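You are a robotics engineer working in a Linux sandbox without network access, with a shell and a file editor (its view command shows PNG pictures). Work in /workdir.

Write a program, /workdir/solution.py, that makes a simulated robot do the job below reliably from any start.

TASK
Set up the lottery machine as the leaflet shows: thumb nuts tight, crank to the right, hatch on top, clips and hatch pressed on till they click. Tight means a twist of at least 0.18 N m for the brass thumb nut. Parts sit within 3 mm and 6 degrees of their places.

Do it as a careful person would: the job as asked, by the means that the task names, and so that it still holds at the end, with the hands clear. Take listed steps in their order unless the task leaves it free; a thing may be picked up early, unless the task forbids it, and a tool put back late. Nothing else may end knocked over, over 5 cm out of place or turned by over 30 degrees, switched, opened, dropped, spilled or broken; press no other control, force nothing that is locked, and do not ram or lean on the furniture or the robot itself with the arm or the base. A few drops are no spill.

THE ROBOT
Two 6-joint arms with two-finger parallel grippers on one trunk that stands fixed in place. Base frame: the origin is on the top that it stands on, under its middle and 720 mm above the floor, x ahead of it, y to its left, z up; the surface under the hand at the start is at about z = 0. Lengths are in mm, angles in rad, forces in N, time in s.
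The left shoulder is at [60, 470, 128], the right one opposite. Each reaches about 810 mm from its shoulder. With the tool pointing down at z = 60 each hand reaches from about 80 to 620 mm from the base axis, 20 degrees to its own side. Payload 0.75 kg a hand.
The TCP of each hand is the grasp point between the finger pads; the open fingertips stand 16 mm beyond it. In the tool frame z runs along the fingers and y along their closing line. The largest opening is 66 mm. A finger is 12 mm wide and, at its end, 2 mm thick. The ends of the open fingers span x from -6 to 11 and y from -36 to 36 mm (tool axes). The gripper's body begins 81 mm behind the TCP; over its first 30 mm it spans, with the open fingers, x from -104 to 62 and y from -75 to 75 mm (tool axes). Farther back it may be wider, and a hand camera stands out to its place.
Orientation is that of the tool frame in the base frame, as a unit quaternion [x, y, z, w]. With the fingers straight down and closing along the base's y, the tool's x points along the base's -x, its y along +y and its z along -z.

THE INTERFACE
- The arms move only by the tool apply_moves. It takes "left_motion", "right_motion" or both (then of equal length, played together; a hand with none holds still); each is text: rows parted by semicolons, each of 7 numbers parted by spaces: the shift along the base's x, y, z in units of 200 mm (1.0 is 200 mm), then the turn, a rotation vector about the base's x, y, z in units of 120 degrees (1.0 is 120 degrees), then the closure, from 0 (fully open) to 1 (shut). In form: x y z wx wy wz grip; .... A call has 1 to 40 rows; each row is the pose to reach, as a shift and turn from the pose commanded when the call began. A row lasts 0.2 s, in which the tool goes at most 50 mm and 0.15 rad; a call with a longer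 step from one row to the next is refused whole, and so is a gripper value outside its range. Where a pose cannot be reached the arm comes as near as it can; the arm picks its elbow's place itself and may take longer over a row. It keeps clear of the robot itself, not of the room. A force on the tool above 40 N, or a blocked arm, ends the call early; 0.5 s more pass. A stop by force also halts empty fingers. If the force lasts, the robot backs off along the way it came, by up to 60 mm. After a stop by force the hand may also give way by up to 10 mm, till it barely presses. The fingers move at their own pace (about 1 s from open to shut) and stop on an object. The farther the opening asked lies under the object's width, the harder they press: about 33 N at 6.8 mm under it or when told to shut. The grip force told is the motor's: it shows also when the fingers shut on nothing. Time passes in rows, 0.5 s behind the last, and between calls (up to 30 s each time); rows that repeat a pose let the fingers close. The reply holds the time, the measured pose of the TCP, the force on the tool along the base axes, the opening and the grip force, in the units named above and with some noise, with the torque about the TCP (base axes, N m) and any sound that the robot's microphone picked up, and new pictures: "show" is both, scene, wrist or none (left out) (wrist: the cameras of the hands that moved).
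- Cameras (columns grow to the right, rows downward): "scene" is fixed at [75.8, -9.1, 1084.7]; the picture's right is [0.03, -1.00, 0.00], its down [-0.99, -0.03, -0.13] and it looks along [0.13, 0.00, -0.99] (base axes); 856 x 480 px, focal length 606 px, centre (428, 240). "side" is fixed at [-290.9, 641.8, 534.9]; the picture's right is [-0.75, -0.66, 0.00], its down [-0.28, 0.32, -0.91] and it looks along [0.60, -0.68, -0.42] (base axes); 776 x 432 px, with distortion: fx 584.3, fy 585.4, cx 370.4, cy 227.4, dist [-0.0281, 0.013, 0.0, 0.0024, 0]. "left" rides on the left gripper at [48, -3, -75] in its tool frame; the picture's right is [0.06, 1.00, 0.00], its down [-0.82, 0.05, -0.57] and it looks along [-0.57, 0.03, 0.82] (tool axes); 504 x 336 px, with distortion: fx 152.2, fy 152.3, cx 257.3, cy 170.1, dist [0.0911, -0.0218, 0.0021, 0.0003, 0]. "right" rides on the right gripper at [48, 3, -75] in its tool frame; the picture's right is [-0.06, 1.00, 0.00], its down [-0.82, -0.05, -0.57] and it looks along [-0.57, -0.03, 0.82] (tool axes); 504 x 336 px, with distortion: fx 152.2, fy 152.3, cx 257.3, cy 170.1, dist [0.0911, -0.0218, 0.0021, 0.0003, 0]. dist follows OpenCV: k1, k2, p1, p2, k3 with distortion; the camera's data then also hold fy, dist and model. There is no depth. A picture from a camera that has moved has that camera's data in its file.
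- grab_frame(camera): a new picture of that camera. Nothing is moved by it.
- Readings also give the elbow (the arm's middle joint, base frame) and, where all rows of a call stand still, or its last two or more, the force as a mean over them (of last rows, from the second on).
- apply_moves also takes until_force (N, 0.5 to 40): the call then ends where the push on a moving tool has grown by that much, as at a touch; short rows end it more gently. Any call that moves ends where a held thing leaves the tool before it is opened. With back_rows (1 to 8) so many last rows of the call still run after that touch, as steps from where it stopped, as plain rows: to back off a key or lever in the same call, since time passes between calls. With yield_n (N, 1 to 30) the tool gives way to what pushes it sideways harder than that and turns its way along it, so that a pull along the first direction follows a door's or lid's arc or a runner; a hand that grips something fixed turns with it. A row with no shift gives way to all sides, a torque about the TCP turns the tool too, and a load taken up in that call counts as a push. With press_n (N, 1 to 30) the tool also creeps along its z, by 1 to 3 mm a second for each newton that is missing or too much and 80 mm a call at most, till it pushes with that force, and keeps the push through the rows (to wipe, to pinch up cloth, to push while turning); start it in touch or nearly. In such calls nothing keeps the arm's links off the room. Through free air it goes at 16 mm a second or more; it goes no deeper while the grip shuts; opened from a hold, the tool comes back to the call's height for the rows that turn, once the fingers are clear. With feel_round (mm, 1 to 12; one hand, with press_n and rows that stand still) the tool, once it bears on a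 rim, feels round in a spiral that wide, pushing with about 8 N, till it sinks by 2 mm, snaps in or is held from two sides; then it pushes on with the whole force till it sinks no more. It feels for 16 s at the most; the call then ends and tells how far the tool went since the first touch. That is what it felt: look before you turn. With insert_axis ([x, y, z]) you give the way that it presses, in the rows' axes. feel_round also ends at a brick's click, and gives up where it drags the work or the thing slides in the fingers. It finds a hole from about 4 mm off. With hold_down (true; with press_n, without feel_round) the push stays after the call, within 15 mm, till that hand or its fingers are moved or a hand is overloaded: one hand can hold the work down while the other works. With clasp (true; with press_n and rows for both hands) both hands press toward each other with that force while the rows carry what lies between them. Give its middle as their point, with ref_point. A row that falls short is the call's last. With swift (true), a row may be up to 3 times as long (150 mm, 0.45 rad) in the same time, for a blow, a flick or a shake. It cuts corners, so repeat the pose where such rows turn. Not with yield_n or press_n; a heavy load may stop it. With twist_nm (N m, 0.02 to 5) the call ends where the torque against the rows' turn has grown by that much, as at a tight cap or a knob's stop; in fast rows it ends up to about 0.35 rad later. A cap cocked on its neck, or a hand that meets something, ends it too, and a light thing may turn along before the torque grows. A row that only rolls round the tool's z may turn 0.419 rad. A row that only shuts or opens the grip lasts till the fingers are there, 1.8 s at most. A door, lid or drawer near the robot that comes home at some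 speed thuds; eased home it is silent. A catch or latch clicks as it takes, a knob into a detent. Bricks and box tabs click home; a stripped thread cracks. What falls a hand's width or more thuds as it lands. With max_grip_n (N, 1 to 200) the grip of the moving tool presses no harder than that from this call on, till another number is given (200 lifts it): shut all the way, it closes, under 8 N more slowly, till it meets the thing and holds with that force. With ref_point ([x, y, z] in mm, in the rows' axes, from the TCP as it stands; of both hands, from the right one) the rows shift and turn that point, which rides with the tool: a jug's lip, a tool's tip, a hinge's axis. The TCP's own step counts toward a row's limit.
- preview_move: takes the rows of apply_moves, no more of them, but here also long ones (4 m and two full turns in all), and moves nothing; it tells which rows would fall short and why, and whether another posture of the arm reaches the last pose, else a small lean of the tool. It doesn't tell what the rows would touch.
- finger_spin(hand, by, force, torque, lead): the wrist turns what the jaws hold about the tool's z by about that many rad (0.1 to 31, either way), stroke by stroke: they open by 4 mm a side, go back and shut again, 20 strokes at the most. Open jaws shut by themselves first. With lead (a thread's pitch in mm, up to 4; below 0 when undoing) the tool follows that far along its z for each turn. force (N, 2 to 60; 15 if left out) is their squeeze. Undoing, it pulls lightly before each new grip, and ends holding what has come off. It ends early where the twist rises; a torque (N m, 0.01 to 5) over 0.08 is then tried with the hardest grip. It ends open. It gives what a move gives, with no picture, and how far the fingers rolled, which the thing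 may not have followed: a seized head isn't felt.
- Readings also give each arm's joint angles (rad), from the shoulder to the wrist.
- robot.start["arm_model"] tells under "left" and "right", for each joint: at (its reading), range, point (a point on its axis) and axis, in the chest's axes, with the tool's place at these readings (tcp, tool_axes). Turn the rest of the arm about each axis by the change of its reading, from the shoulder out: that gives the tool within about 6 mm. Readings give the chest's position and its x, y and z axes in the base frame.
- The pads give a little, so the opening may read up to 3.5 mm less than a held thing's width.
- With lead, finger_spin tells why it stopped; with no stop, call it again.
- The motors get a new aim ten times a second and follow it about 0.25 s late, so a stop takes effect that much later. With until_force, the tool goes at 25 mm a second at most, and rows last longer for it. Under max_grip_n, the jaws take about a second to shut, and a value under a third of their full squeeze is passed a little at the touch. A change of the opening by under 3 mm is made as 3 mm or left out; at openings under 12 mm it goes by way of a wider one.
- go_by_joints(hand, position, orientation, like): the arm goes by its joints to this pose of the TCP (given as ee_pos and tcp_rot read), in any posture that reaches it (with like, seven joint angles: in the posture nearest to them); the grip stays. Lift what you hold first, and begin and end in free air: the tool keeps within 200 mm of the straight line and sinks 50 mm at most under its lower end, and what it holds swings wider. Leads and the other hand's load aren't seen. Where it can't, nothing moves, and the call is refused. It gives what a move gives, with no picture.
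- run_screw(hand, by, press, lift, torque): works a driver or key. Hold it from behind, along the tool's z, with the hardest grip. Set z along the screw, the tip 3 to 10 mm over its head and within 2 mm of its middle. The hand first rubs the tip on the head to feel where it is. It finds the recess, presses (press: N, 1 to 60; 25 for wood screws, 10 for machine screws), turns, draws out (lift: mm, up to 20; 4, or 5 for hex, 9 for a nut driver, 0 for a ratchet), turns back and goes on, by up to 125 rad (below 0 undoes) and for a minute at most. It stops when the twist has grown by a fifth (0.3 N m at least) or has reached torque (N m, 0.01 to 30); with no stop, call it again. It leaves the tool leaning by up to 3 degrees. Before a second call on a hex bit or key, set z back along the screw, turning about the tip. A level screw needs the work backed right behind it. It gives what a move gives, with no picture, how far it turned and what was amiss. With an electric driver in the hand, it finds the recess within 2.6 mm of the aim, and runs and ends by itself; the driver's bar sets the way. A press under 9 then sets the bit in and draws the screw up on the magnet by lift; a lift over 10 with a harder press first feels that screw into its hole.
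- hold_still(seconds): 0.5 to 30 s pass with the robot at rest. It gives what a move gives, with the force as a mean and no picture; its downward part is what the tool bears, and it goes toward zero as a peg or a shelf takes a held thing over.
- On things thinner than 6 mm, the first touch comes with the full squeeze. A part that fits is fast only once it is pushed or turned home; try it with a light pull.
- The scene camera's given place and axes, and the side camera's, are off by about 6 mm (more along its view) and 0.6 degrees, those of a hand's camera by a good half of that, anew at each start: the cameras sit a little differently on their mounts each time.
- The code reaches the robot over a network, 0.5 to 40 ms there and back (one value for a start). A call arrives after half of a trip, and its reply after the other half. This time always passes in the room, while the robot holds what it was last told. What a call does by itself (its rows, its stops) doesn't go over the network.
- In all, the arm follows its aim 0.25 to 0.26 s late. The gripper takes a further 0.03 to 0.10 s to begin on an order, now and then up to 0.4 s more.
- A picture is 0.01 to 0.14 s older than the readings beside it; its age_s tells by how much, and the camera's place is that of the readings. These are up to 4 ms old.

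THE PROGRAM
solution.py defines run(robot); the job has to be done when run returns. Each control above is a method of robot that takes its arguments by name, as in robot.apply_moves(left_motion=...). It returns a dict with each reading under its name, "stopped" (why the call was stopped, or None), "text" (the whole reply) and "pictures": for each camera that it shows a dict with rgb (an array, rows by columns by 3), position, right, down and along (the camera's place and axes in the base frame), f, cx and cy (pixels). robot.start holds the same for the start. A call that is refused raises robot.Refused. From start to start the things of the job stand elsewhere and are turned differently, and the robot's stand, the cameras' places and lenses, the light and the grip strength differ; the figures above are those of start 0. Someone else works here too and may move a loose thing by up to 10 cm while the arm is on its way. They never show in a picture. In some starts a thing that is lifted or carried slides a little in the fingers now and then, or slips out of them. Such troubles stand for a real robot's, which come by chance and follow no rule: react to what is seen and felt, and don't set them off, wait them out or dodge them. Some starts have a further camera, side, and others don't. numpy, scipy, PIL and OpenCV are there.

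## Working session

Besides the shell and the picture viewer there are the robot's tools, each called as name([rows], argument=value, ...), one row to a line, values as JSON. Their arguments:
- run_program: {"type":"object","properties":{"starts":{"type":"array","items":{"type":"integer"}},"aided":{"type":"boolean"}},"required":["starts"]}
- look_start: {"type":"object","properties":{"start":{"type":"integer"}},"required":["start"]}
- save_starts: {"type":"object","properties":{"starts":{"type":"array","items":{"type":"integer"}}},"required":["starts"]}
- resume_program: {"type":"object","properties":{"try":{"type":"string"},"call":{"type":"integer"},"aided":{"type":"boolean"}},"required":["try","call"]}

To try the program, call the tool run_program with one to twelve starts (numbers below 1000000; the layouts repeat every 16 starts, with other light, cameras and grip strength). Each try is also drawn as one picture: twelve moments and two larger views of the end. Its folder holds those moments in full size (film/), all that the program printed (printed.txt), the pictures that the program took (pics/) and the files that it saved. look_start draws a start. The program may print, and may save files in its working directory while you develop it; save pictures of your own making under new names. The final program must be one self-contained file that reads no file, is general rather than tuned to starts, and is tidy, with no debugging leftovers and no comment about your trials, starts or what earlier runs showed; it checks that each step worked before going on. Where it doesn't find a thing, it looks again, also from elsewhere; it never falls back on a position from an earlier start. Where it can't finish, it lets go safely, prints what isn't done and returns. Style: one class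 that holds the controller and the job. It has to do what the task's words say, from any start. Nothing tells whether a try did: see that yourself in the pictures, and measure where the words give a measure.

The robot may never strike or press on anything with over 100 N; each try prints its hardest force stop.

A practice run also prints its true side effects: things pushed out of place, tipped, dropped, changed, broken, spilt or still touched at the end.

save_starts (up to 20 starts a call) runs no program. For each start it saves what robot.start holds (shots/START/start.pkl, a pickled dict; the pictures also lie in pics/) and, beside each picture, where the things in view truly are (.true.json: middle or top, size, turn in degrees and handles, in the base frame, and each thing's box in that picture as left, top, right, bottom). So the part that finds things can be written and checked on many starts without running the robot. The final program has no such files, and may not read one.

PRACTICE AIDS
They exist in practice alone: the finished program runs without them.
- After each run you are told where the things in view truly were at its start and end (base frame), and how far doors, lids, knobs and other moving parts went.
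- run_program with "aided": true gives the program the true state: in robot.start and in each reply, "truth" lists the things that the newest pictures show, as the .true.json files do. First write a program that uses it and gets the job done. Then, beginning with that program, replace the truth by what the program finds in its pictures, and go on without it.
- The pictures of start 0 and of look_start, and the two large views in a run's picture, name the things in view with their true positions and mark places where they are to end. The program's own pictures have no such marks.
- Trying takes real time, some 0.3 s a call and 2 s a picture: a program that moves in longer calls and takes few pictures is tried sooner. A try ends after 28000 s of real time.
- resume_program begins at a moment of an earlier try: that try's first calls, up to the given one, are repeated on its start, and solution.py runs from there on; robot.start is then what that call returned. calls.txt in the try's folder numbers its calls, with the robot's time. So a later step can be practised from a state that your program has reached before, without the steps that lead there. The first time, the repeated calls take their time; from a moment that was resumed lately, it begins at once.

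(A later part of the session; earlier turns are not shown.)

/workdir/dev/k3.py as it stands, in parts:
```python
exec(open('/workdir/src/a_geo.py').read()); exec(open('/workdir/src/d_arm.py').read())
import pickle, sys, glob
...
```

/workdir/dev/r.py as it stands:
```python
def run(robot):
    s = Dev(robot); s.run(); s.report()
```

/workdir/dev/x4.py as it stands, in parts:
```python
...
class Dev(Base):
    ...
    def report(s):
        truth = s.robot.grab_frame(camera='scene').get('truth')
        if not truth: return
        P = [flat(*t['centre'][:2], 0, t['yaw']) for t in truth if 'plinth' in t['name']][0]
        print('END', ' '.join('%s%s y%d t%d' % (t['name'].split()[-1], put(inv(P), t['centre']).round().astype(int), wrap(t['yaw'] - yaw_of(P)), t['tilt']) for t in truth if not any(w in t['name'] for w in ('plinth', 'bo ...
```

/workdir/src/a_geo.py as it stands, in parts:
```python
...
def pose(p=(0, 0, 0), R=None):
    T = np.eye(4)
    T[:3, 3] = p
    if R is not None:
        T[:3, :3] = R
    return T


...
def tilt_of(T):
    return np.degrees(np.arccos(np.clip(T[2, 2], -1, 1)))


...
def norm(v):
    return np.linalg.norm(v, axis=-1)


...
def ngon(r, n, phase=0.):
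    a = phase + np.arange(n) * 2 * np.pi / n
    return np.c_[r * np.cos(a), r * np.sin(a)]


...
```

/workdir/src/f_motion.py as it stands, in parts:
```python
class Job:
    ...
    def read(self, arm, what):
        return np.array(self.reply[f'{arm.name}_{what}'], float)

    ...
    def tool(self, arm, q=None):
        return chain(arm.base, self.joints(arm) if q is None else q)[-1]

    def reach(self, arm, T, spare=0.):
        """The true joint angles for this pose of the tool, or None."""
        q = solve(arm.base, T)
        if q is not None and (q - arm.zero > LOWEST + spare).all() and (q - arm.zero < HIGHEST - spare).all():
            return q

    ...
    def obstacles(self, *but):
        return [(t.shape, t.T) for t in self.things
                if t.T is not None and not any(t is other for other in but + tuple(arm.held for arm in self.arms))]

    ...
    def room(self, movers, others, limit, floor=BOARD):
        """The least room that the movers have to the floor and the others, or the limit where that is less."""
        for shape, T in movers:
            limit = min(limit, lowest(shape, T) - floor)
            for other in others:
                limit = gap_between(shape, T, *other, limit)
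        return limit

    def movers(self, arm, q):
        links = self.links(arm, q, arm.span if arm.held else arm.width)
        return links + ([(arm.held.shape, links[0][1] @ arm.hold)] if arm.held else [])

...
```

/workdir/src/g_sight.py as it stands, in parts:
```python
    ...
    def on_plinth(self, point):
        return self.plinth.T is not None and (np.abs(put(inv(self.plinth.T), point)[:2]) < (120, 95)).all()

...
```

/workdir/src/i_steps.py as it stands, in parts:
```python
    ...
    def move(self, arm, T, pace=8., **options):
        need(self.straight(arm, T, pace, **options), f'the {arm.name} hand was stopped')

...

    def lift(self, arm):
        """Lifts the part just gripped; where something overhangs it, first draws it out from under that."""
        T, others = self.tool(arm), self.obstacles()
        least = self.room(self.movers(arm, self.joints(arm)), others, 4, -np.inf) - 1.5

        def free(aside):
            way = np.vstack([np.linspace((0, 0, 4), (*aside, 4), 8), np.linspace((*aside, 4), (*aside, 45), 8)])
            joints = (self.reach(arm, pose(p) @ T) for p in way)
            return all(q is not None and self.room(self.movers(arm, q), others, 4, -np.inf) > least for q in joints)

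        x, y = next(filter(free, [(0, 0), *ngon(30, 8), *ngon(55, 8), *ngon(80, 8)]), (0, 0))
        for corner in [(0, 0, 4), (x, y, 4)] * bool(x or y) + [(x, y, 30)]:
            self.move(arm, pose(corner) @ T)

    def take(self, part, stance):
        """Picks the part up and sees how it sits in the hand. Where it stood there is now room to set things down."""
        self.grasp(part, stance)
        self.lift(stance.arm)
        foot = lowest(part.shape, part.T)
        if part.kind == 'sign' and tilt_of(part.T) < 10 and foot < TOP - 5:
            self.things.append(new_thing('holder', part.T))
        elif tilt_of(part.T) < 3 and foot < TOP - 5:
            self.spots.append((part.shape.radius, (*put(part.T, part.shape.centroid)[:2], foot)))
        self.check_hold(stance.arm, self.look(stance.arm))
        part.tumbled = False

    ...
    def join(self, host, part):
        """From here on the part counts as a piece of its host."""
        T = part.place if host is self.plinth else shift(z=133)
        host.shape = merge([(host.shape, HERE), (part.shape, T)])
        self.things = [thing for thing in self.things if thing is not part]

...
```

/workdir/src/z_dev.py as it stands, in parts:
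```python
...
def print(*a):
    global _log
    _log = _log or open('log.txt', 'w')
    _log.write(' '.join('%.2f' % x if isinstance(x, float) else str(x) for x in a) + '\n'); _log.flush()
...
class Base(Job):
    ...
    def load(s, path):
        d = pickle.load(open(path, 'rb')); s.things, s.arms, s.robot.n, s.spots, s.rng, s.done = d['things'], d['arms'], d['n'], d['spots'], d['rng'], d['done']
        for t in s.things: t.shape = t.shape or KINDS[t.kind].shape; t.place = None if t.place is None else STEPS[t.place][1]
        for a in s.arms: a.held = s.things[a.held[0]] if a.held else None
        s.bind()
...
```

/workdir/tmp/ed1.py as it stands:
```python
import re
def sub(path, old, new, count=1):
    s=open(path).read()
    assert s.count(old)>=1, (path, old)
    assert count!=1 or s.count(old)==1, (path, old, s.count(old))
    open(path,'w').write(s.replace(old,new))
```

View /workdir/tmp/m.png

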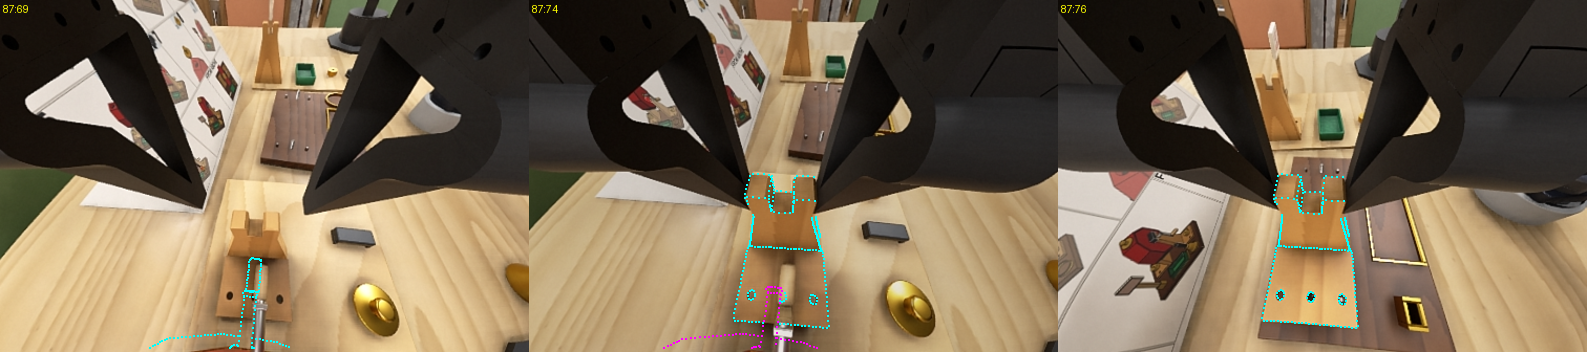

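```bash
cd /workdir; cat > tmp/e.py <<'E'
from ed1 import sub
import re
S='/workdir/src/'
s=open(S+'i_steps.py').read()
a=s.index("    def lift(self, arm):"); b=s.index("    def take(self")
s=s[:a]+'''    def lift(self, arm):
        """Lifts the part just gripped; where something overhangs it, first draws it out from under that."""
        T, part, others = self.tool(arm), arm.held, self.obstacles()

        def crowding(aside):
            way = [*np.linspace((0, 0, 4), (*aside, 4), int(norm(aside) / 6)), *np.linspace((*aside, 4), (*aside, 45), 7)]
            joints = [self.reach(arm, pose(p) @ T) for p in way]
            return len(way) / 2 + sum(99 if q is None else 5 - self.room(self.movers(arm, q), others, 5, -np.inf) for q in joints)

        aside, seated = (0, 0), self.on_plinth(part.T[:3, 3]) or part.kind == 'sign' and tilt_of(part.T) < 10
        if not seated and crowding(aside) > 10:
            aside = min([aside, *ngon(30, 8), *ngon(55, 8), *ngon(80, 8)], key=crowding)
        for corner in [(0, 0, 4), (*aside, 4)] * any(aside) + [(*aside, 30)]:
            self.move(arm, pose(corner) @ T)

'''+s[b:]
open(S+'i_steps.py','w').write(s)
E
cd tmp; python3 e.py; cd ..; cat > dev/r2.py <<'E'
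def run(robot):
    s = Dev(robot); s.load('/workdir/runs/033_start87/state_37.pkl'); s.last = 2; s.run(); s.report()
E
./mk dev/x4.py dev/r2.py; grep '^==' runs/034_start87/log.txt
```

```text
== upright done at call 89, t=306.4, cpu=70
== upright done at call 124, t=369.9, cpu=82
== nut done at call 262, t=625.9, cpu=88
== nut done at call 412, t=904.5, cpu=93
== dish done at call 436, t=952.1, cpu=97
```

resume_program(try="033_start87", call=37, aided=true)

```text
start 87: the program ran to its end; ended at 340 s after 60 calls; force stops 0; side effects: none; picture: runs/035_start87/film.png
truly, at the start (base frame, mm): lottery plinth middle [271.0, 43.0, 23.0], turned -96.0 degrees; drum upright middle [380.0, 238.0, 71.0], turned 90.0 degrees; drum upright middle [380.0, -178.0, 71.0], turned -90.0 degrees; red lottery drum middle [362.0, 399.0, 78.0], turned -90.0 degrees; green ball dish middle [275.0, -180.0, 19.0], turned -90.0 degrees; prize sign middle [385.0, -300.0, 78.0], turned -90.0 degrees; brass hand bell middle [43.0, 311.0, 47.0], turned -75.0 degrees; brass thumb nut middle [245.0, 220.0, 17.0], turned -90.0 degrees; black axle clip middle [245.0, 280.0, 18.0], turned -90.0 degrees; brass thumb nut middle [195.0, -195.0, 17.0], turned -90.0 degrees; black axle clip middle [124.0, -212.0, 10.0], turned -73.0 degrees; gold drum hatch middle [240.0, 350.0, 22.0], turned -90.0 degrees; large lottery parts board middle [320.0, 355.0, 4.0], turned -90.0 degrees; small lottery parts board middle [295.0, -225.0, 15.0], turned -90.0 degrees
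truly, at the end (base frame, mm): lottery plinth middle [271.0, 43.0, 23.0], turned -96.0 degrees; drum upright middle [319.0, 106.0, 85.0], turned 84.0 degrees; drum upright middle [380.0, -178.0, 71.0], turned -90.0 degrees; red lottery drum middle [362.0, 399.0, 78.0], turned -90.0 degrees; green ball dish middle [275.0, -180.0, 19.0], turned -90.0 degrees; prize sign middle [385.0, -300.0, 78.0], turned -90.0 degrees; brass hand bell middle [43.0, 311.0, 47.0], turned -75.0 degrees; brass thumb nut middle [245.0, 220.0, 17.0], turned -90.0 degrees; black axle clip middle [245.0, 280.0, 18.0], turned -90.0 degrees; brass thumb nut middle [195.0, -195.0, 17.0], turned -90.0 degrees; black axle clip middle [124.0, -212.0, 10.0], turned -73.0 degrees; gold drum hatch middle [240.0, 350.0, 22.0], turned -90.0 degrees; lottery machine leaflet middle [555.0, 50.0, 133.0], turned -90.0 degrees; large lottery parts board middle [320.0, 355.0, 4.0], turned -90.0 degrees; small lottery parts board middle [295.0, -225.0, 15.0], turned -90.0 degrees
```

```bash
cd /workdir; ./mk dev/x4.py dev/r.py
cat > dev/sm <<'E'
#!/bin/bash
# sm NNN : summary of a batch
for r in /workdir/runs/$1_*; do echo "## ${r##*_} steps $(grep -c '^==.*done' $r/log.txt) $(grep '^==' $r/log.txt | tail -1 | sed -E 's/.* at //') felt $(grep -c FELT $r/log.txt) via $(grep -c STOPOVER $r/log.txt) $(grep -h Error $r/printed.txt | tail -1)"
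grep -E '^[a-z]+: |^Not done|stopped|thud|pop|crack|SITS NOT|pressed False' $r/log.txt | cut -c1-100 | sed -E 's/ the / /g; s/Fz.*//; s/\[\(.*//' | uniq -c | sed -E 's/ +/ /g' | head -${2:-8} | tr '\n' '|'; echo; done
E
chmod +x dev/sm
cat > dev/ends.py <<'E'
"""ends.py NNN: END lines checked against nominal places"""
import sys,glob,re,numpy as np
want=dict(upright=[(-68,40,85),(68,40,85)],drum=[(21,40,134)],dish=[(0,-58,33)],sign=[(-90,-54,92)],bell=[(86,-54,69)],nut=[(-86,40,38.5),(86,40,38.5)],clip=[(-40,40,150.5),(40,40,150.5)],hatch=[(0,40,210)])
for r in sorted(glob.glob(f'/workdir/runs/{sys.argv[1]}_*')):
    L=[l for l in open(r+'/log.txt') if l.startswith('END')]
    if not L: print(r[-9:],'no END'); continue
    out=[];n=0
    for name,p,y,t in re.findall(r'(\w+)\[([-\d ]+)\] y(-?\d+) t(\d+)',L[0]):
        p=np.array(p.split(),float); d=min((p-w for w in want[name]),key=np.linalg.norm); n+=1; y=int(y)
        ye=0 if name in('nut','bell','hatch') else abs(y) if name=='drum' else min(abs(y),180-abs(y))
        if np.linalg.norm(d)>2.1 or int(t)>2 or ye>3: out.append(f'{name}{d.round(0)} y{y} t{t}')
    print(r.split('_')[-1],n,'seen;',' '.join(out) or 'ok')
E
```

```text
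(no output)
```

run_program(starts=[80,83,84,86,87,89,90,91,92,93,94,95], aided=true)

```text
start 80: the program ran to its end; ended at 1377 s after 644 calls; force stops 0; side effects: none; picture: runs/036_start80/film.png
truly, at the start (base frame, mm): lottery plinth middle [291.0, -60.0, 23.0], turned -93.0 degrees; drum upright middle [380.0, 138.0, 71.0], turned 90.0 degrees; drum upright middle [380.0, -278.0, 71.0], turned -90.0 degrees; red lottery drum middle [362.0, 299.0, 78.0], turned -90.0 degrees; green ball dish middle [253.0, -286.0, 19.0], turned -85.0 degrees; prize sign middle [385.0, -400.0, 78.0], turned -90.0 degrees; brass hand bell middle [186.0, 322.0, 51.0], turned 81.0 degrees; brass thumb nut middle [245.0, 120.0, 17.0], turned -90.0 degrees; black axle clip middle [245.0, 180.0, 18.0], turned -90.0 degrees; brass thumb nut middle [185.0, -253.0, 17.0], turned -35.0 degrees; black axle clip middle [200.0, -385.0, 18.0], turned -90.0 degrees; gold drum hatch middle [240.0, 250.0, 22.0], turned -90.0 degrees; large lottery parts board middle [320.0, 255.0, 4.0], turned -90.0 degrees; lottery machine leaflet middle [571.0, -92.0, 133.0], turned -94.0 degrees; small lottery parts board middle [295.0, -325.0, 15.0], turned -90.0 degrees
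truly, at the end (base frame, mm): lottery plinth middle [291.0, -60.0, 23.0], turned -93.0 degrees; drum upright middle [336.0, 5.0, 84.0], turned 87.0 degrees; drum upright middle [328.0, -130.0, 84.0], turned -93.0 degrees; red lottery drum middle [331.0, -83.0, 134.0], turned -93.0 degrees; green ball dish middle [233.0, -56.0, 33.0], turned -93.0 degrees; prize sign middle [243.0, 32.0, 92.0], turned -93.0 degrees; brass hand bell middle [232.0, -143.0, 69.0], turned -164.0 degrees; brass thumb nut middle [336.0, 23.0, 38.0], turned -126.0 degrees; black axle clip middle [334.0, -23.0, 150.0], turned 86.0 degrees; brass thumb nut middle [326.0, -149.0, 38.0], turned -2.0 degrees; black axle clip middle [330.0, -102.0, 150.0], turned 86.0 degrees; gold drum hatch middle [335.0, -62.0, 210.0], turned 63.0 degrees; small lottery parts board middle [295.0, -325.0, 15.0], turned -90.0 degrees; large lottery parts board middle [320.0, 255.0, 4.0], turned -90.0 degrees

start 83: the program ran to its end; ended at 1443 s after 634 calls; force stops 0; side effects: none; picture: runs/036_start83/film.png
truly, at the start (base frame, mm): lottery plinth middle [267.0, -60.0, 23.0], turned -103.0 degrees; drum upright middle [367.0, 147.0, 71.0], turned 91.0 degrees; drum upright middle [380.0, -278.0, 71.0], turned -90.0 degrees; red lottery drum middle [347.0, 307.0, 78.0], turned -89.0 degrees; green ball dish middle [275.0, -280.0, 19.0], turned -90.0 degrees; prize sign middle [385.0, -400.0, 78.0], turned -90.0 degrees; brass hand bell middle [228.0, 386.0, 55.0], turned 118.0 degrees; brass thumb nut middle [233.0, 127.0, 17.0], turned -89.0 degrees; black axle clip middle [232.0, 187.0, 18.0], turned -89.0 degrees; brass thumb nut middle [180.0, -253.0, 17.0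], turned -77.0 degrees; black axle clip middle [200.0, -385.0, 18.0], turned -90.0 degrees; gold drum hatch middle [226.0, 257.0, 22.0], turned -89.0 degrees; lottery machine leaflet middle [558.0, -47.0, 133.0], turned -90.0 degrees; large lottery parts board middle [306.0, 263.0, 4.0], turned -89.0 degrees; small lottery parts board middle [295.0, -325.0, 15.0], turned -90.0 degrees
truly, at the end (base frame, mm): lottery plinth middle [267.0, -60.0, 23.0], turned -103.0 degrees; drum upright middle [321.0, -3.0, 84.0], turned 77.0 degrees; drum upright middle [290.0, -134.0, 84.0], turned -103.0 degrees; red lottery drum middle [301.0, -90.0, 134.0], turned -103.0 degrees; green ball dish middle [210.0, -46.0, 33.0], turned -103.0 degrees; prize sign middle [235.0, 40.0, 92.0], turned -104.0 degrees; brass hand bell middle [195.0, -132.0, 69.0], turned 124.0 degrees; brass thumb nut middle [326.0, 15.0, 38.0], turned -140.0 degrees; black axle clip middle [315.0, -30.0, 150.0], turned 76.0 degrees; brass thumb nut middle [286.0, -152.0, 38.0], turned -84.0 degrees; black axle clip middle [296.0, -107.0, 150.0], turned 76.0 degrees; gold drum hatch middle [308.0, -70.0, 210.0], turned 105.0 degrees; small lottery parts board middle [295.0, -325.0, 15.0], turned -90.0 degrees; large lottery parts board middle [306.0, 263.0, 4.0], turned -89.0 degrees

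start 84: the program ran to its end; ended at 1401 s after 631 calls; force stops 0; side effects: none; picture: runs/036_start84/film.png
truly, at the start (base frame, mm): lottery plinth middle [294.0, -61.0, 23.0], turned -92.0 degrees; drum upright middle [380.0, 138.0, 71.0], turned 90.0 degrees; drum upright middle [380.0, -278.0, 71.0], turned -90.0 degrees; red lottery drum middle [362.0, 299.0, 78.0], turned -90.0 degrees; green ball dish middle [292.0, -286.0, 19.0], turned 94.0 degrees; prize sign middle [385.0, -400.0, 78.0], turned -90.0 degrees; brass hand bell middle [187.0, 335.0, 52.0], turned 136.0 degrees; brass thumb nut middle [245.0, 120.0, 17.0], turned -90.0 degrees; black axle clip middle [245.0, 180.0, 18.0], turned -90.0 degrees; brass thumb nut middle [195.0, -295.0, 17.0], turned -90.0 degrees; black axle clip middle [200.0, -385.0, 18.0], turned -90.0 degrees; gold drum hatch middle [240.0, 250.0, 22.0], turned -90.0 degrees; large lottery parts board middle [320.0, 255.0, 4.0], turned -90.0 degrees; lottery machine leaflet middle [555.0, -50.0, 133.0], turned -90.0 degrees; small lottery parts board middle [295.0, -325.0, 15.0], turned -90.0 degrees
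truly, at the end (base frame, mm): lottery plinth middle [294.0, -61.0, 23.0], turned -92.0 degrees; drum upright middle [336.0, 5.0, 84.0], turned 88.0 degrees; drum upright middle [332.0, -131.0, 84.0], turned -92.0 degrees; red lottery drum middle [334.0, -84.0, 134.0], turned -92.0 degrees; green ball dish middle [237.0, -59.0, 33.0], turned 88.0 degrees; prize sign middle [243.0, 30.0, 92.0], turned -92.0 degrees; brass hand bell middle [238.0, -146.0, 69.0], turned -116.0 degrees; brass thumb nut middle [337.0, 23.0, 38.0], turned -128.0 degrees; black axle clip middle [335.0, -23.0, 150.0], turned 88.0 degrees; brass thumb nut middle [331.0, -149.0, 38.0], turned -60.0 degrees; black axle clip middle [333.0, -103.0, 150.0], turned 88.0 degrees; gold drum hatch middle [337.0, -63.0, 210.0], turned 93.0 degrees; small lottery parts board middle [294.0, -325.0, 15.0], turned -90.0 degrees; large lottery parts board middle [320.0, 255.0, 4.0], turned -90.0 degrees

start 86: the program ran to its end; ended at 2015 s after 862 calls; force stops 0; side effects: none; picture: runs/036_start86/film.png
truly, at the start (base frame, mm): lottery plinth middle [283.0, -159.0, 23.0], turned -95.0 degrees; drum upright middle [380.0, 38.0, 71.0], turned 90.0 degrees; drum upright middle [380.0, -378.0, 71.0], turned -90.0 degrees; red lottery drum middle [362.0, 199.0, 78.0], turned -90.0 degrees; green ball dish middle [277.0, -399.0, 19.0], turned 119.0 degrees; prize sign middle [385.0, -500.0, 78.0], turned -90.0 degrees; brass hand bell middle [147.0, 261.0, 47.0], turned 125.0 degrees; brass thumb nut middle [245.0, 20.0, 17.0], turned -90.0 degrees; black axle clip middle [245.0, 80.0, 18.0], turned -90.0 degrees; brass thumb nut middle [195.0, -395.0, 17.0],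 turned -90.0 degrees; black axle clip middle [226.0, -496.0, 18.0], turned 79.0 degrees; gold drum hatch middle [227.0, 130.0, 22.0], turned 91.0 degrees; large lottery parts board middle [320.0, 155.0, 4.0], turned -90.0 degrees; lottery machine leaflet middle [573.0, -235.0, 133.0], turned -90.0 degrees; small lottery parts board middle [295.0, -425.0, 15.0], turned -90.0 degrees
truly, at the end (base frame, mm): lottery plinth middle [283.0, -159.0, 23.0], turned -95.0 degrees; drum upright middle [329.0, -95.0, 84.0], turned 84.0 degrees; drum upright middle [317.0, -230.0, 84.0], turned -95.0 degrees; red lottery drum middle [362.0, 199.0, 78.0], turned -90.0 degrees; green ball dish middle [377.0, 25.0, 51.0], turned -145.0 degrees; prize sign middle [384.0, -501.0, 78.0], turned -90.0 degrees; brass hand bell middle [147.0, 261.0, 47.0], turned 125.0 degrees; brass thumb nut middle [331.0, -77.0, 38.0], turned 98.0 degrees; black axle clip middle [245.0, 80.0, 18.0], turned -90.0 degrees; brass thumb nut middle [315.0, -248.0, 38.0], turned -38.0 degrees; black axle clip middle [225.0, -497.0, 18.0], turned 79.0 degrees; gold drum hatch middle [227.0, 130.0, 22.0], turned 91.0 degrees; small lottery parts board middle [294.0, -426.0, 15.0], turned -90.0 degrees

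start 87: the program ran to its end; ended at 1274 s after 608 calls; force stops 0; side effects: none; picture: runs/036_start87/film.png
truly, at the start (base frame, mm): lottery plinth middle [271.0, 43.0, 23.0], turned -96.0 degrees; drum upright middle [380.0, 238.0, 71.0], turned 90.0 degrees; drum upright middle [380.0, -178.0, 71.0], turned -90.0 degrees; red lottery drum middle [362.0, 399.0, 78.0], turned -90.0 degrees; green ball dish middle [275.0, -180.0, 19.0], turned -90.0 degrees; prize sign middle [385.0, -300.0, 78.0], turned -90.0 degrees; brass hand bell middle [43.0, 311.0, 47.0], turned -75.0 degrees; brass thumb nut middle [245.0, 220.0, 17.0], turned -90.0 degrees; black axle clip middle [245.0, 280.0, 18.0], turned -90.0 degrees; brass thumb nut middle [195.0, -195.0, 17.0], turned -90.0 degrees; black axle clip middle [124.0, -212.0, 10.0], turned -73.0 degrees; gold drum hatch middle [240.0, 350.0, 22.0], turned -90.0 degrees; large lottery parts board middle [320.0, 355.0, 4.0], turned -90.0 degrees; small lottery parts board middle [295.0, -225.0, 15.0], turned -90.0 degrees
truly, at the end (base frame, mm): lottery plinth middle [271.0, 42.0, 23.0], turned -96.0 degrees; drum upright middle [319.0, 105.0, 85.0], turned 84.0 degrees; drum upright middle [304.0, -30.0, 84.0], turned -97.0 degrees; red lottery drum middle [310.0, 16.0, 134.0], turned -96.0 degrees; green ball dish middle [214.0, 49.0, 33.0], turned -96.0 degrees; prize sign middle [227.0, 138.0, 92.0], turned -96.0 degrees; brass hand bell middle [209.0, -37.0, 69.0], turned -95.0 degrees; brass thumb nut middle [320.0, 123.0, 38.0], turned -127.0 degrees; black axle clip middle [316.0, 77.0, 150.0], turned 84.0 degrees; brass thumb nut middle [302.0, -48.0, 38.0], turned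 -85.0 degrees; black axle clip middle [308.0, -2.0, 150.0], turned 84.0 degrees; gold drum hatch middle [314.0, 37.0, 210.0], turned 16.0 degrees; large lottery parts board middle [320.0, 355.0, 4.0], turned -90.0 degrees

start 89: the program ran to its end; ended at 1379 s after 647 calls; force stops 0; side effects: none; picture: runs/036_start89/film.png
truly, at the start (base frame, mm): lottery plinth middle [276.0, -66.0, 23.0], turned -86.0 degrees; drum upright middle [380.0, 138.0, 71.0], turned 90.0 degrees; drum upright middle [380.0, -278.0, 71.0], turned -90.0 degrees; red lottery drum middle [362.0, 299.0, 78.0], turned -90.0 degrees; green ball dish middle [275.0, -280.0, 19.0], turned -90.0 degrees; prize sign middle [385.0, -400.0, 78.0], turned -90.0 degrees; brass hand bell middle [220.0, 377.0, 55.0], turned 71.0 degrees; brass thumb nut middle [245.0, 120.0, 17.0], turned -90.0 degrees; black axle clip middle [245.0, 180.0, 18.0], turned -90.0 degrees; brass thumb nut middle [204.0, -303.0, 17.0], turned -135.0 degrees; black axle clip middle [200.0, -385.0, 18.0], turned -90.0 degrees; gold drum hatch middle [229.0, 225.0, 22.0], turned -8.0 degrees; lottery machine leaflet middle [567.0, -57.0, 133.0], turned -90.0 degrees; large lottery parts board middle [320.0, 255.0, 4.0], turned -90.0 degrees; small lottery parts board middle [295.0, -325.0, 15.0], turned -90.0 degrees
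truly, at the end (base frame, mm): lottery plinth middle [276.0, -66.0, 23.0], turned -86.0 degrees; drum upright middle [312.0, 4.0, 84.0], turned 94.0 degrees; drum upright middle [320.0, -131.0, 84.0], turned -86.0 degrees; red lottery drum middle [318.0, -85.0, 134.0], turned -87.0 degrees; green ball dish middle [217.0, -69.0, 33.0], turned -86.0 degrees; prize sign middle [216.0, 20.0, 92.0], turned -86.0 degrees; brass hand bell middle [227.0, -156.0, 69.0], turned 136.0 degrees; brass thumb nut middle [310.0, 22.0, 38.0], turned -119.0 degrees; black axle clip middle [314.0, -23.0, 150.0], turned 94.0 degrees; brass thumb nut middle [321.0, -149.0, 38.0], turned -76.0 degrees; black axle clip middle [318.0, -103.0, 150.0], turned 95.0 degrees; gold drum hatch middle [319.0, -64.0, 210.0], turned -169.0 degrees; small lottery parts board middle [295.0, -325.0, 15.0], turned -90.0 degrees; large lottery parts board middle [320.0, 255.0, 4.0], turned -90.0 degrees

start 90: the program ran to its end; ended at 1347 s after 650 calls; force stops 0; side effects: none; picture: runs/036_start90/film.png
truly, at the start (base frame, mm): lottery plinth middle [294.0, 4.0, 23.0], turned -91.0 degrees; drum upright middle [380.0, 188.0, 71.0], turned 90.0 degrees; drum upright middle [380.0, -228.0, 71.0], turned -90.0 degrees; red lottery drum middle [362.0, 349.0, 78.0], turned -90.0 degrees; green ball dish middle [257.0, -178.0, 19.0], turned -161.0 degrees; prize sign middle [385.0, -350.0, 78.0], turned -90.0 degrees; brass hand bell middle [186.0, 425.0, 51.0], turned -128.0 degrees; brass thumb nut middle [231.0, 185.0, 17.0], turned -52.0 degrees; black axle clip middle [245.0, 230.0, 18.0], turned -90.0 degrees; brass thumb nut middle [195.0, -245.0, 17.0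], turned -90.0 degrees; black axle clip middle [200.0, -335.0, 18.0], turned -90.0 degrees; gold drum hatch middle [240.0, 300.0, 22.0], turned -90.0 degrees; large lottery parts board middle [320.0, 305.0, 4.0], turned -90.0 degrees; small lottery parts board middle [295.0, -275.0, 15.0], turned -90.0 degrees; lottery machine leaflet middle [555.0, 0.0, 133.0], turned -90.0 degrees
truly, at the end (base frame, mm): lottery plinth middle [294.0, 3.0, 23.0], turned -91.0 degrees; drum upright middle [335.0, 71.0, 84.0], turned 89.0 degrees; drum upright middle [333.0, -65.0, 84.0], turned -91.0 degrees; red lottery drum middle [334.0, -19.0, 134.0], turned -91.0 degrees; green ball dish middle [236.0, 5.0, 33.0], turned 89.0 degrees; prize sign middle [241.0, 95.0, 92.0], turned -91.0 degrees; brass hand bell middle [238.0, -83.0, 69.0], turned 19.0 degrees; brass thumb nut middle [335.0, 89.0, 38.0], turned -67.0 degrees; black axle clip middle [334.0, 43.0, 150.0], turned 88.0 degrees; brass thumb nut middle [332.0, -83.0, 38.0], turned -82.0 degrees; black axle clip middle [334.0, -37.0, 150.0], turned 89.0 degrees; gold drum hatch middle [338.0, 2.0, 210.0], turned 106.0 degrees; large lottery parts board middle [320.0, 305.0, 4.0], turned -90.0 degrees; small lottery parts board middle [295.0, -275.0, 15.0], turned -90.0 degrees

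start 91: the program ran to its end; ended at 1437 s after 672 calls; force stops 0; side effects: none; picture: runs/036_start91/film.png
truly, at the start (base frame, mm): lottery plinth middle [278.0, -52.0, 23.0], turned -95.0 degrees; drum upright middle [380.0, 138.0, 71.0], turned 90.0 degrees; drum upright middle [380.0, -278.0, 71.0], turned -90.0 degrees; red lottery drum middle [362.0, 299.0, 78.0], turned -90.0 degrees; green ball dish middle [275.0, -280.0, 19.0], turned -90.0 degrees; prize sign middle [385.0, -400.0, 78.0], turned -90.0 degrees; brass hand bell middle [34.0, 279.0, 47.0], turned 133.0 degrees; brass thumb nut middle [245.0, 120.0, 17.0], turned -90.0 degrees; black axle clip middle [245.0, 180.0, 18.0], turned -90.0 degrees; brass thumb nut middle [195.0, -295.0, 17.0], turned -90.0 degrees; black axle clip middle [112.0, -320.0, 10.0], turned -136.0 degrees; gold drum hatch middle [240.0, 250.0, 22.0], turned -90.0 degrees; large lottery parts board middle [320.0, 255.0, 4.0], turned -90.0 degrees; lottery machine leaflet middle [555.0, -50.0, 133.0], turned -90.0 degrees; small lottery parts board middle [295.0, -325.0, 15.0], turned -90.0 degrees
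truly, at the end (base frame, mm): lottery plinth middle [278.0, -52.0, 23.0], turned -95.0 degrees; drum upright middle [324.0, 12.0, 84.0], turned 85.0 degrees; drum upright middle [311.0, -123.0, 84.0], turned -95.0 degrees; red lottery drum middle [316.0, -76.0, 134.0], turned -95.0 degrees; green ball dish middle [220.0, -47.0, 33.0], turned -95.0 degrees; prize sign middle [232.0, 42.0, 92.0], turned -95.0 degrees; brass hand bell middle [217.0, -133.0, 69.0], turned 176.0 degrees; brass thumb nut middle [325.0, 30.0, 38.0], turned -130.0 degrees; black axle clip middle [322.0, -16.0, 150.0], turned 85.0 degrees; brass thumb nut middle [310.0, -142.0, 38.0], turned -62.0 degrees; black axle clip middle [313.0, -95.0, 150.0], turned 85.0 degrees; gold drum hatch middle [319.0, -56.0, 210.0], turned 90.0 degrees; small lottery parts board middle [295.0, -325.0, 15.0], turned -90.0 degrees; large lottery parts board middle [320.0, 255.0, 4.0], turned -90.0 degrees

start 92: the program ran to its end; ended at 1321 s after 582 calls; force stops 0; side effects: none; picture: runs/036_start92/film.png
truly, at the start (base frame, mm): lottery plinth middle [300.0, -50.0, 23.0], turned -90.0 degrees; drum upright middle [380.0, 138.0, 71.0], turned 90.0 degrees; drum upright middle [380.0, -278.0, 71.0], turned -90.0 degrees; red lottery drum middle [362.0, 299.0, 78.0], turned -90.0 degrees; green ball dish middle [297.0, -227.0, 19.0], turned -93.0 degrees; prize sign middle [385.0, -400.0, 78.0], turned -90.0 degrees; brass hand bell middle [188.0, 321.0, 52.0], turned 17.0 degrees; brass thumb nut middle [245.0, 120.0, 17.0], turned -90.0 degrees; black axle clip middle [245.0, 180.0, 18.0], turned -90.0 degrees; brass thumb nut middle [190.0, -279.0, 17.0],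 turned 24.0 degrees; black axle clip middle [200.0, -385.0, 18.0], turned -90.0 degrees; gold drum hatch middle [230.0, 242.0, 22.0], turned -141.0 degrees; lottery machine leaflet middle [565.0, -76.0, 133.0], turned -92.0 degrees; large lottery parts board middle [320.0, 255.0, 4.0], turned -90.0 degrees; small lottery parts board middle [295.0, -325.0, 15.0], turned -90.0 degrees
truly, at the end (base frame, mm): lottery plinth middle [300.0, -50.0, 23.0], turned -90.0 degrees; drum upright middle [340.0, 17.0, 84.0], turned 90.0 degrees; drum upright middle [340.0, -118.0, 84.0], turned -90.0 degrees; red lottery drum middle [341.0, -70.0, 134.0], turned -90.0 degrees; green ball dish middle [242.0, -50.0, 33.0], turned -90.0 degrees; prize sign middle [246.0, 40.0, 92.0], turned -90.0 degrees; brass hand bell middle [245.0, -136.0, 69.0], turned 137.0 degrees; brass thumb nut middle [340.0, 36.0, 38.0], turned -153.0 degrees; black axle clip middle [340.0, -11.0, 150.0], turned 90.0 degrees; brass thumb nut middle [340.0, -136.0, 38.0], turned 55.0 degrees; black axle clip middle [340.0, -90.0, 150.0], turned 90.0 degrees; gold drum hatch middle [344.0, -49.0, 210.0], turned 59.0 degrees; small lottery parts board middle [294.0, -325.0, 15.0], turned -90.0 degrees; large lottery parts board middle [320.0, 255.0, 4.0], turned -90.0 degrees

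start 93: the program ran to its end; ended at 1337 s after 630 calls; force stops 0; side effects: none; picture: runs/036_start93/film.png
truly, at the start (base frame, mm): lottery plinth middle [294.0, -50.0, 23.0], turned -89.0 degrees; drum upright middle [380.0, 138.0, 71.0], turned 90.0 degrees; drum upright middle [380.0, -278.0, 71.0], turned -90.0 degrees; red lottery drum middle [362.0, 299.0, 78.0], turned -90.0 degrees; green ball dish middle [278.0, -238.0, 19.0], turned 73.0 degrees; prize sign middle [385.0, -400.0, 78.0], turned -90.0 degrees; brass hand bell middle [210.0, 353.0, 55.0], turned -69.0 degrees; brass thumb nut middle [245.0, 120.0, 17.0], turned -90.0 degrees; black axle clip middle [245.0, 180.0, 18.0], turned -90.0 degrees; brass thumb nut middle [181.0, -295.0, 17.0], turned -118.0 degrees; black axle clip middle [200.0, -385.0, 18.0], turned -90.0 degrees; gold drum hatch middle [240.0, 250.0, 22.0], turned -90.0 degrees; lottery machine leaflet middle [563.0, -55.0, 133.0], turned -89.0 degrees; large lottery parts board middle [320.0, 255.0, 4.0], turned -90.0 degrees; small lottery parts board middle [295.0, -325.0, 15.0], turned -90.0 degrees
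truly, at the end (base frame, mm): lottery plinth middle [294.0, -50.0, 23.0], turned -89.0 degrees; drum upright middle [333.0, 18.0, 84.0], turned 91.0 degrees; drum upright middle [334.0, -118.0, 84.0], turned -90.0 degrees; red lottery drum middle [334.0, -70.0, 134.0], turned -89.0 degrees; green ball dish middle [236.0, -50.0, 33.0], turned 91.0 degrees; prize sign middle [239.0, 39.0, 92.0], turned -89.0 degrees; brass hand bell middle [241.0, -138.0, 69.0], turned -151.0 degrees; brass thumb nut middle [333.0, 36.0, 38.0], turned -120.0 degrees; black axle clip middle [334.0, -10.0, 150.0], turned 91.0 degrees; brass thumb nut middle [335.0, -136.0, 38.0], turned -101.0 degrees; black axle clip middle [334.0, -90.0, 150.0], turned 91.0 degrees; gold drum hatch middle [338.0, -49.0, 210.0], turned 30.0 degrees; small lottery parts board middle [295.0, -325.0, 15.0], turned -90.0 degrees; large lottery parts board middle [320.0, 255.0, 4.0], turned -90.0 degrees

start 94: the program ran to its end; ended at 1573 s after 742 calls; force stops 0; side effects: none; picture: runs/036_start94/film.png
truly, at the start (base frame, mm): lottery plinth middle [258.0, -105.0, 23.0], turned 179.0 degrees; drum upright middle [380.0, 138.0, 71.0], turned 90.0 degrees; drum upright middle [380.0, -278.0, 71.0], turned -90.0 degrees; red lottery drum middle [362.0, 299.0, 78.0], turned -90.0 degrees; green ball dish middle [275.0, -280.0, 19.0], turned -90.0 degrees; prize sign middle [385.0, -400.0, 78.0], turned -90.0 degrees; brass hand bell middle [236.0, 369.0, 55.0], turned 170.0 degrees; brass thumb nut middle [245.0, 120.0, 17.0], turned -90.0 degrees; black axle clip middle [245.0, 180.0, 18.0], turned -90.0 degrees; brass thumb nut middle [207.0, -298.0, 17.0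], turned 53.0 degrees; black axle clip middle [200.0, -385.0, 18.0], turned -90.0 degrees; gold drum hatch middle [240.0, 250.0, 22.0], turned -90.0 degrees; lottery machine leaflet middle [568.0, -57.0, 133.0], turned -92.0 degrees; large lottery parts board middle [320.0, 255.0, 4.0], turned -90.0 degrees; small lottery parts board middle [295.0, -325.0, 15.0], turned -90.0 degrees
truly, at the end (base frame, mm): lottery plinth middle [259.0, -105.0, 23.0], turned 179.0 degrees; drum upright middle [190.0, -144.0, 84.0], turned 180.0 degrees; drum upright middle [326.0, -146.0, 84.0], turned -1.0 degrees; red lottery drum middle [238.0, -145.0, 134.0], turned 179.0 degrees; green ball dish middle [260.0, -47.0, 33.0], turned -1.0 degrees; prize sign middle [350.0, -53.0, 92.0], turned 179.0 degrees; brass hand bell middle [173.0, -51.0, 69.0], turned 109.0 degrees; brass thumb nut middle [172.0, -144.0, 38.0], turned 50.0 degrees; black axle clip middle [218.0, -144.0, 150.0], turned 178.0 degrees; brass thumb nut middle [344.0, -147.0, 38.0], turned 178.0 degrees; black axle clip middle [298.0, -146.0, 150.0], turned 180.0 degrees; gold drum hatch middle [259.0, -147.0, 210.0], turned 27.0 degrees; small lottery parts board middle [295.0, -325.0, 15.0], turned -90.0 degrees; large lottery parts board middle [320.0, 255.0, 4.0], turned -90.0 degrees

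start 95: the program ran to its end; ended at 1760 s after 718 calls; force stops 0; side effects: none; picture: runs/036_start95/film.png
truly, at the start (base frame, mm): lottery plinth middle [278.0, -169.0, 23.0], turned -82.0 degrees; drum upright middle [380.0, 38.0, 71.0], turned 90.0 degrees; drum upright middle [380.0, -378.0, 71.0], turned -90.0 degrees; red lottery drum middle [362.0, 199.0, 78.0], turned -90.0 degrees; green ball dish middle [280.0, -406.0, 19.0], turned 169.0 degrees; prize sign middle [385.0, -500.0, 78.0], turned -90.0 degrees; brass hand bell middle [187.0, 244.0, 52.0], turned 10.0 degrees; brass thumb nut middle [233.0, 36.0, 17.0], turned -33.0 degrees; black axle clip middle [245.0, 80.0, 18.0], turned -90.0 degrees; brass thumb nut middle [184.0, -356.0, 17.0], turned -168.0 degrees; black axle clip middle [218.0, -482.0, 18.0], turned 95.0 degrees; gold drum hatch middle [240.0, 150.0, 22.0], turned -90.0 degrees; large lottery parts board middle [320.0, 155.0, 4.0], turned -90.0 degrees; lottery machine leaflet middle [558.0, -173.0, 133.0], turned -89.0 degrees; small lottery parts board middle [295.0, -425.0, 15.0], turned -90.0 degrees
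truly, at the end (base frame, mm): lottery plinth middle [278.0, -169.0, 23.0], turned -82.0 degrees; drum upright middle [312.0, 9.0, 51.0], turned 87.0 degrees; drum upright middle [365.0, -351.0, 71.0], turned 140.0 degrees; red lottery drum middle [362.0, 199.0, 78.0], turned -90.0 degrees; green ball dish middle [280.0, -406.0, 19.0], turned 169.0 degrees; prize sign middle [385.0, -500.0, 78.0], turned -90.0 degrees; brass hand bell middle [187.0, 244.0, 51.0], turned 10.0 degrees; brass thumb nut middle [233.0, 36.0, 17.0], turned -33.0 degrees; black axle clip middle [245.0, 80.0, 18.0], turned -90.0 degrees; brass thumb nut middle [184.0, -356.0, 17.0], turned -168.0 degrees; black axle clip middle [218.0, -482.0, 18.0], turned 95.0 degrees; gold drum hatch middle [240.0, 150.0, 22.0], turned -90.0 degrees; small lottery parts board middle [295.0, -425.0, 15.0], turned -90.0 degrees
```

```bash
cd /workdir; dev/sm 036 14; python3 dev/ends.py 036
```

```text
## start80 steps 17 call 643, t=1377.2, cpu=165 felt 0 via 0 

## start83 steps 17 call 633, t=1442.9, cpu=176 felt 0 via 0 
 1 hatch: hatch is seen in another place at each look|
## start84 steps 17 call 630, t=1400.5, cpu=160 felt 1 via 1 

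## start86 steps 6 call 861, t=2014.5, cpu=647 felt 3 via 8 
 1 upright: there is no way to bring upright to its place| 4 dish: dish cannot be gripped as planned| 1 dish: dish is seen in another place at each look| 1 dish: fingers did not close on dish| 3 dish: dish cannot be gripped as planned| 1 Not done: dish, drum, drum, clip, clip, drum, hatch, drum, sign, bell, drum|
## start87 steps 17 call 607, t=1273.5, cpu=139 felt 1 via 0 

## start89 steps 17 call 646, t=1379.2, cpu=112 felt 2 via 1 

## start90 steps 17 call 649, t=1347.0, cpu=155 felt 1 via 0 

## start91 steps 17 call 671, t=1436.5, cpu=131 felt 2 via 0 

## start92 steps 17 call 581, t=1320.6, cpu=154 felt 2 via 0 

## start93 steps 17 call 629, t=1337.3, cpu=122 felt 0 via 1 

## start94 steps 17 call 741, t=1573.1, cpu=163 felt 0 via 2 
 1 clip: grip does not suit| 1 clip: clip cannot be gripped as planned|
## start95 steps 2 call 717, t=1760.2, cpu=443 felt 4 via 0 
 1 call 49 stopped: stopped in row 6 (right hand): held thing left tool; commanded pose | 1 upright: right hand did not get through| 5 upright: upright does not go in| 1 upright: upright is not where it was| 2 upright: upright does not go in| 1 hands: a hand is not free| 1 Not done: upright, upright, nut, nut, dish, drum, drum, clip, clip, drum, hatch, drum, sign, bell, d|
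start80 11 seen; upright[ 1.  2. -1.] y-180 t0 hatch[0. 4. 0.] y156 t2
start83 11 seen; hatch[1. 2. 0.] y-152 t2
start84 11 seen; hatch[0. 3. 0.] y-175 t2
start86 11 seen; drum[-385.    7.  -56.] y5 t0 dish[-191.  136.   18.] y-50 t90 sign[422. 184. -14.] y5 t0 bell[-493. -118.  -22.] y-140 t0 clip[-195.  -99. -132.] y5 t0 clip[ 302.  -68. -132.] y174 t0 hatch[-283. -121. -188.] y-174 t0
start87 11 seen; drum[1. 2. 0.] y0 t2 hatch[0. 3. 0.] y112 t2
start89 11 seen; hatch[1. 3. 0.] y-83 t2
start90 11 seen; drum[0. 0. 0.] y0 t3 hatch[0. 4. 0.] y-163 t3
start91 11 seen; ok
start92 11 seen; hatch[-1.  4.  0.] y149 t2
start93 11 seen; drum[0. 0. 0.] y0 t3 hatch[0. 4. 0.] y119 t3
start94 11 seen; bell[1. 2. 0.] y-70 t0 hatch[-1.  2.  0.] y-152 t1
start95 11 seen; upright[-104.   18.  -34.] y169 t82 upright[124.  21. -14.] y-138 t0 drum[-374.   94.  -56.] y-8 t0 dish[235.  27. -14.] y-109 t0 sign[433. 114. -14.] y-8 t0 bell[-508.   21.  -18.] y92 t17 nut[-123.  -56.  -22.] y49 t0 clip[-211.  -38. -132.] y-8 t0 nut[  86. -159.  -22.] y-86 t0 clip[ 262. -143. -132.] y177 t0 hatch[-321.  -33. -188.] y-8 t0
```

```bash
cd /workdir; grep -v '^     roll' runs/036_start86/log.txt | sed -E "s/\[\('.*$//; s/\[\(\[.*$//; s/  +/ /g" | grep -v 'see .*\(nut\|plinth\)\|^ nut\|^ down' | cut -c1-135 | head -95
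```

```text
 spot 3 plinth q 0.32 [ 294. -150. 0. -0. -0. -95.]
 spot 3 leaflet q 0.42 [ 586. -227. -0. 0. -0. -90.]
 spot 3 drum q 0.54 [377. 228. -0. 0. 0. -90.]
 spot 3 dish q 0.51 [ 290. -392. -0. -0. 0. 119.]
 spot 3 hatch q 0.51 [241. 139. -0. 0. -0. -0.]
 spot 3 nut q 0.57 [ 207. -387. 0. 0. 0. -0.]
 spot 3 nut q 0.55 [259. 29. -0. -0. 0. -0.]
 spot 3 bell q 0.44 [160. 269. -0. 0. -0. 0.]
 spot 3 upright q 0.31 [395. 46. 0. 0. -0. 89.]
 spot 3 upright q 0.00 
 spot 3 sign q 0.40 [ 397. -493. 0. 0. -0. 90.]
 spot 3 clip q 0.46 [259. 88. -0. 0. -0. 90.]
 spot 3 clip q 0.39 [ 235. -485. 8. -0. -0. 78.]
 spot 5 upright q 0.36 [367. 50. 5. 3. 2. 90.]
 spot 8 upright q 0.00 by [0. 0. 0. 0. 0. 0.]
 spot 11 upright q 0.00 by [0. 0. 0. 0. 0. 0.]
 spot 14 upright q 0.00 by [0. 0. 0. 0. 0. 0.]
 spot 17 upright q 0.00 by [0. 0. 0. 0. 0. 0.]
 spot 20 upright q 0.00 by [0. 0. 0. 0. 0. 0.]
 spot 23 upright q 0.22 by [ 4. 4.5 -5.3 -1. 0.6 -1.6]
 spot 26 upright q 0.00 by [0. 0. 0. 0. 0. 0.]
calibrated left True [-0.2 0.4 -0.2 1.5 -2.8 -0.8] [-3.2 7.6 0.7]
 spot 54 upright q 0.00 by [0. 0. 0. 0. 0. 0.]
calibrated right True [-1.2 -0.5 -0.2 4.7 -0.4 -0.3] [ 8.8 4.3 -1.7]
 spot 70 upright q 0.00 by [0. 0. 0. 0. 0. 0.]
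== survey done at call 70, t=353.1, cpu=187
 spot 71 upright q 0.00 by [0. 0. 0. 0. 0. 0.]
upright: there is no way to bring the upright to its place
 RECOVER upright 71
 spot 74 upright q 0.00 by [0. 0. 0. 0. 0. 0.]
 spot 76 upright q 0.00 by [0. 0. 0. 0. 0. 0.]
 spot 78 upright q 0.00 by [0. 0. 0. 0. 0. 0.]
 spot 81 upright q 0.00 by [0. 0. 0. 0. 0. 0.]
 spot 84 upright q 0.00 by [0. 0. 0. 0. 0. 0.]
 spot 87 upright q 0.35 by [ 18.5 -385.5 8.2 -6. 0. -177. ]
 spot 90 upright q 0.35 by [-6.1 -3.2 0. -0.1 -0. -0.8]
 spot 93 upright q 0.33 by [ 5. 2.2 -0.1 0.1 -0.1 0.6]
 spot 96 upright q 0.42 by [-4.6 -1.7 0.1 -0.1 0. -1.9]
 recovered 97 
 spot 98 upright q 0.00 by [0. 0. 0. 0. 0. 0.]
 plan upright [395. 46. 0. 0. -0. 89.] right lean 20 cost 0.8 final 0.4s
 spot 100 upright q 0.29 by [-4.2 3.1 7.8 -0.2 0.1 1.2]
 see 107 upright* score 0.45 n 184 change [-1.4 0.3 0.1 0.2 0.2 0.3]
 see 109 upright* score 0.64 n 185 change [ 0.8 0.5 -1.8 0.3 -0.1 -0. ]
 see 114 upright* score 0.64 n 183 change [ 0.4 0.4 -0.8 0.1 -0.1 0. ]
 FELT 117 None
 see 119 upright* score 0.60 n 205 change [-0.2 -0.1 -1.8 0.9 8.6 0.1]
 see 121 upright* score 0.61 n 205 change [ 0.1 0.1 -0.2 -0. 0.1 -0.1]
 see 126 upright* score 0.62 n 205 change [ 0. 0. 0. -0. 0. -0.]
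 see 136 upright* score 0.62 n 206 change [ 0. -0. -0.2 0.2 0.7 -0. ]
 see 145 upright* score 0.62 n 206 change [-0.1 -0. 0. 0.1 0.1 -0. ]
 FELT 150 ): it sank and bears again, or is held from two side
 see 153 upright score 0.67 n 186 change [ 0.5 -0.3 1.7 -0.1 -0.2 -0.2]
 SITS upright [ 0.5 -0.3 1.6 -0.1 -0.2 -0.2] 
== upright done at call 153, t=690.1, cpu=309
 plan upright [ 385. -372. 8. 0. -0. -91.] right lean 0 cost 0.2 final 0.5s
 spot 157 upright q 0.33 by [ 5.4 3.7 0.2 -0. -0.2 1.6]
 see 163 upright* score 0.37 n 239 change [ 0.5 -0.6 -0.2 0.1 0.1 0.3]
 see 165 upright* score 0.50 n 240 change [ 0.2 -0. -1.4 -0. -0.3 0.2]
 see 170 upright* score 0.51 n 239 change [ 0.2 -0.2 -0.4 -0.1 -0.1 0.1]
 see 177 upright score 0.60 n 216 change [-0.5 0.9 1.4 -0.1 0.3 -0.1]
 SITS upright [-0.5 0.9 1.5 -0.1 0.3 -0.1] 
== upright done at call 177, t=744.4, cpu=325
 spot 178 plinth q 0.00 by [0. 0. 0. 0. 0. 0.]
 spot 178 clip q 0.00 by [0. 0. 0. 0. 0. 0.]
 plan nut [259. 29. -0. -0. 0. -0.] right lean 2 cost 3.0 final 0.2s
 spot 180 nut q 0.47 by [-4.1 0.6 8. 0. -0. -0. ]
 TIGHT running 0.17
== nut done at call 344, t=1059.9, cpu=337
 plan nut [ 207. -387. 0. 0. 0. -0.] right lean 2 cost 2.9 final 0.2s
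 spot 348 nut q 0.45 by [-1. 0.4 7.6 -0. -0. 0. ]
 FELT 369 None
 TIGHT running 0.18
== nut done at call 494, t=1342.8, cpu=349
 spot 495 plinth q 0.00 by [0. 0. 0. 0. 0. 0.]
 plan dish [ 290. -392. -0. -0. 0. 119.] right lean 10 cost 1.7 final 1.0s
 spot 498 dish q 0.50 by [ -4.2 3.8 9.2 -157.4 -87.2 0. ]
dish: the dish cannot be gripped as planned
 RECOVER dish 498
 spot 502 plinth q 0.00 by [0. 0. 0. 0. 0. 0.]
 spot 504 plinth q 0.46 by [-0.5 0.3 0.3 0.1 0.3 -0.1]
 recovered 505 
 spot 506 plinth q 0.00 by [0. 0. 0. 0. 0. 0.]
 call 526 ['right hand would fall short: row 1 (row 1: joint 5 at its end (1 is at the shoulder); short by 28.0 mm and 0.14 rad; anothe
 plan dish [ 286. -388. 23. -155. 92. 0.] right lean 45 cost 2.1 STOPOVER [ 212. -383. 51. 31. -86. 31.] 3.0s
 spot 529 dish q 0.41 by [ 1.8 -1.8 6.8 0.1 0.1 -0.4]
 see 534 dish* score 0.47 n 92 change [-1. -0.1 2.7 0.3 -1.1 0.2]
 see 537 dish* score 0.43 n 93 change [ 0.9 0.3 -2.8 -0.3 1.1 0. ]
 call 566 ["right hand would fall short: row 3 (row 3: the arm would meet the robot's body; short by 38.0 mm and 0.017 rad; no clear po
 call 567 ["right hand would fall short: row 3 (row 3: the arm would meet the robot's body; short by 38.0 mm and 0.017 rad; no clear po
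 call 568 ["right hand would fall short: row 3 (row 3: the arm would meet the robot's body; short by 37.0 mm and 0.017 rad; no clear po
 call 569 ["right hand would fall short: row 3 (row 3: the arm would meet the robot's body; short by 37.0 mm and 0.017 rad; no clear po
 call 570 ["right hand would fall short: row 3 (row 3: the arm would meet the robot's body; short by 36.0 mm and 0.017 rad; no clear po
 call 571 ["right hand would fall short: row 3 (row 3: the arm would meet the robot's body; short by 36.0 mm and 0.017 rad; no clear po
 call 572 ["right hand would fall short: row 3 (row 3: the arm would meet the robot's body; short by 41.0 mm and 0.017 rad; no clear po
```

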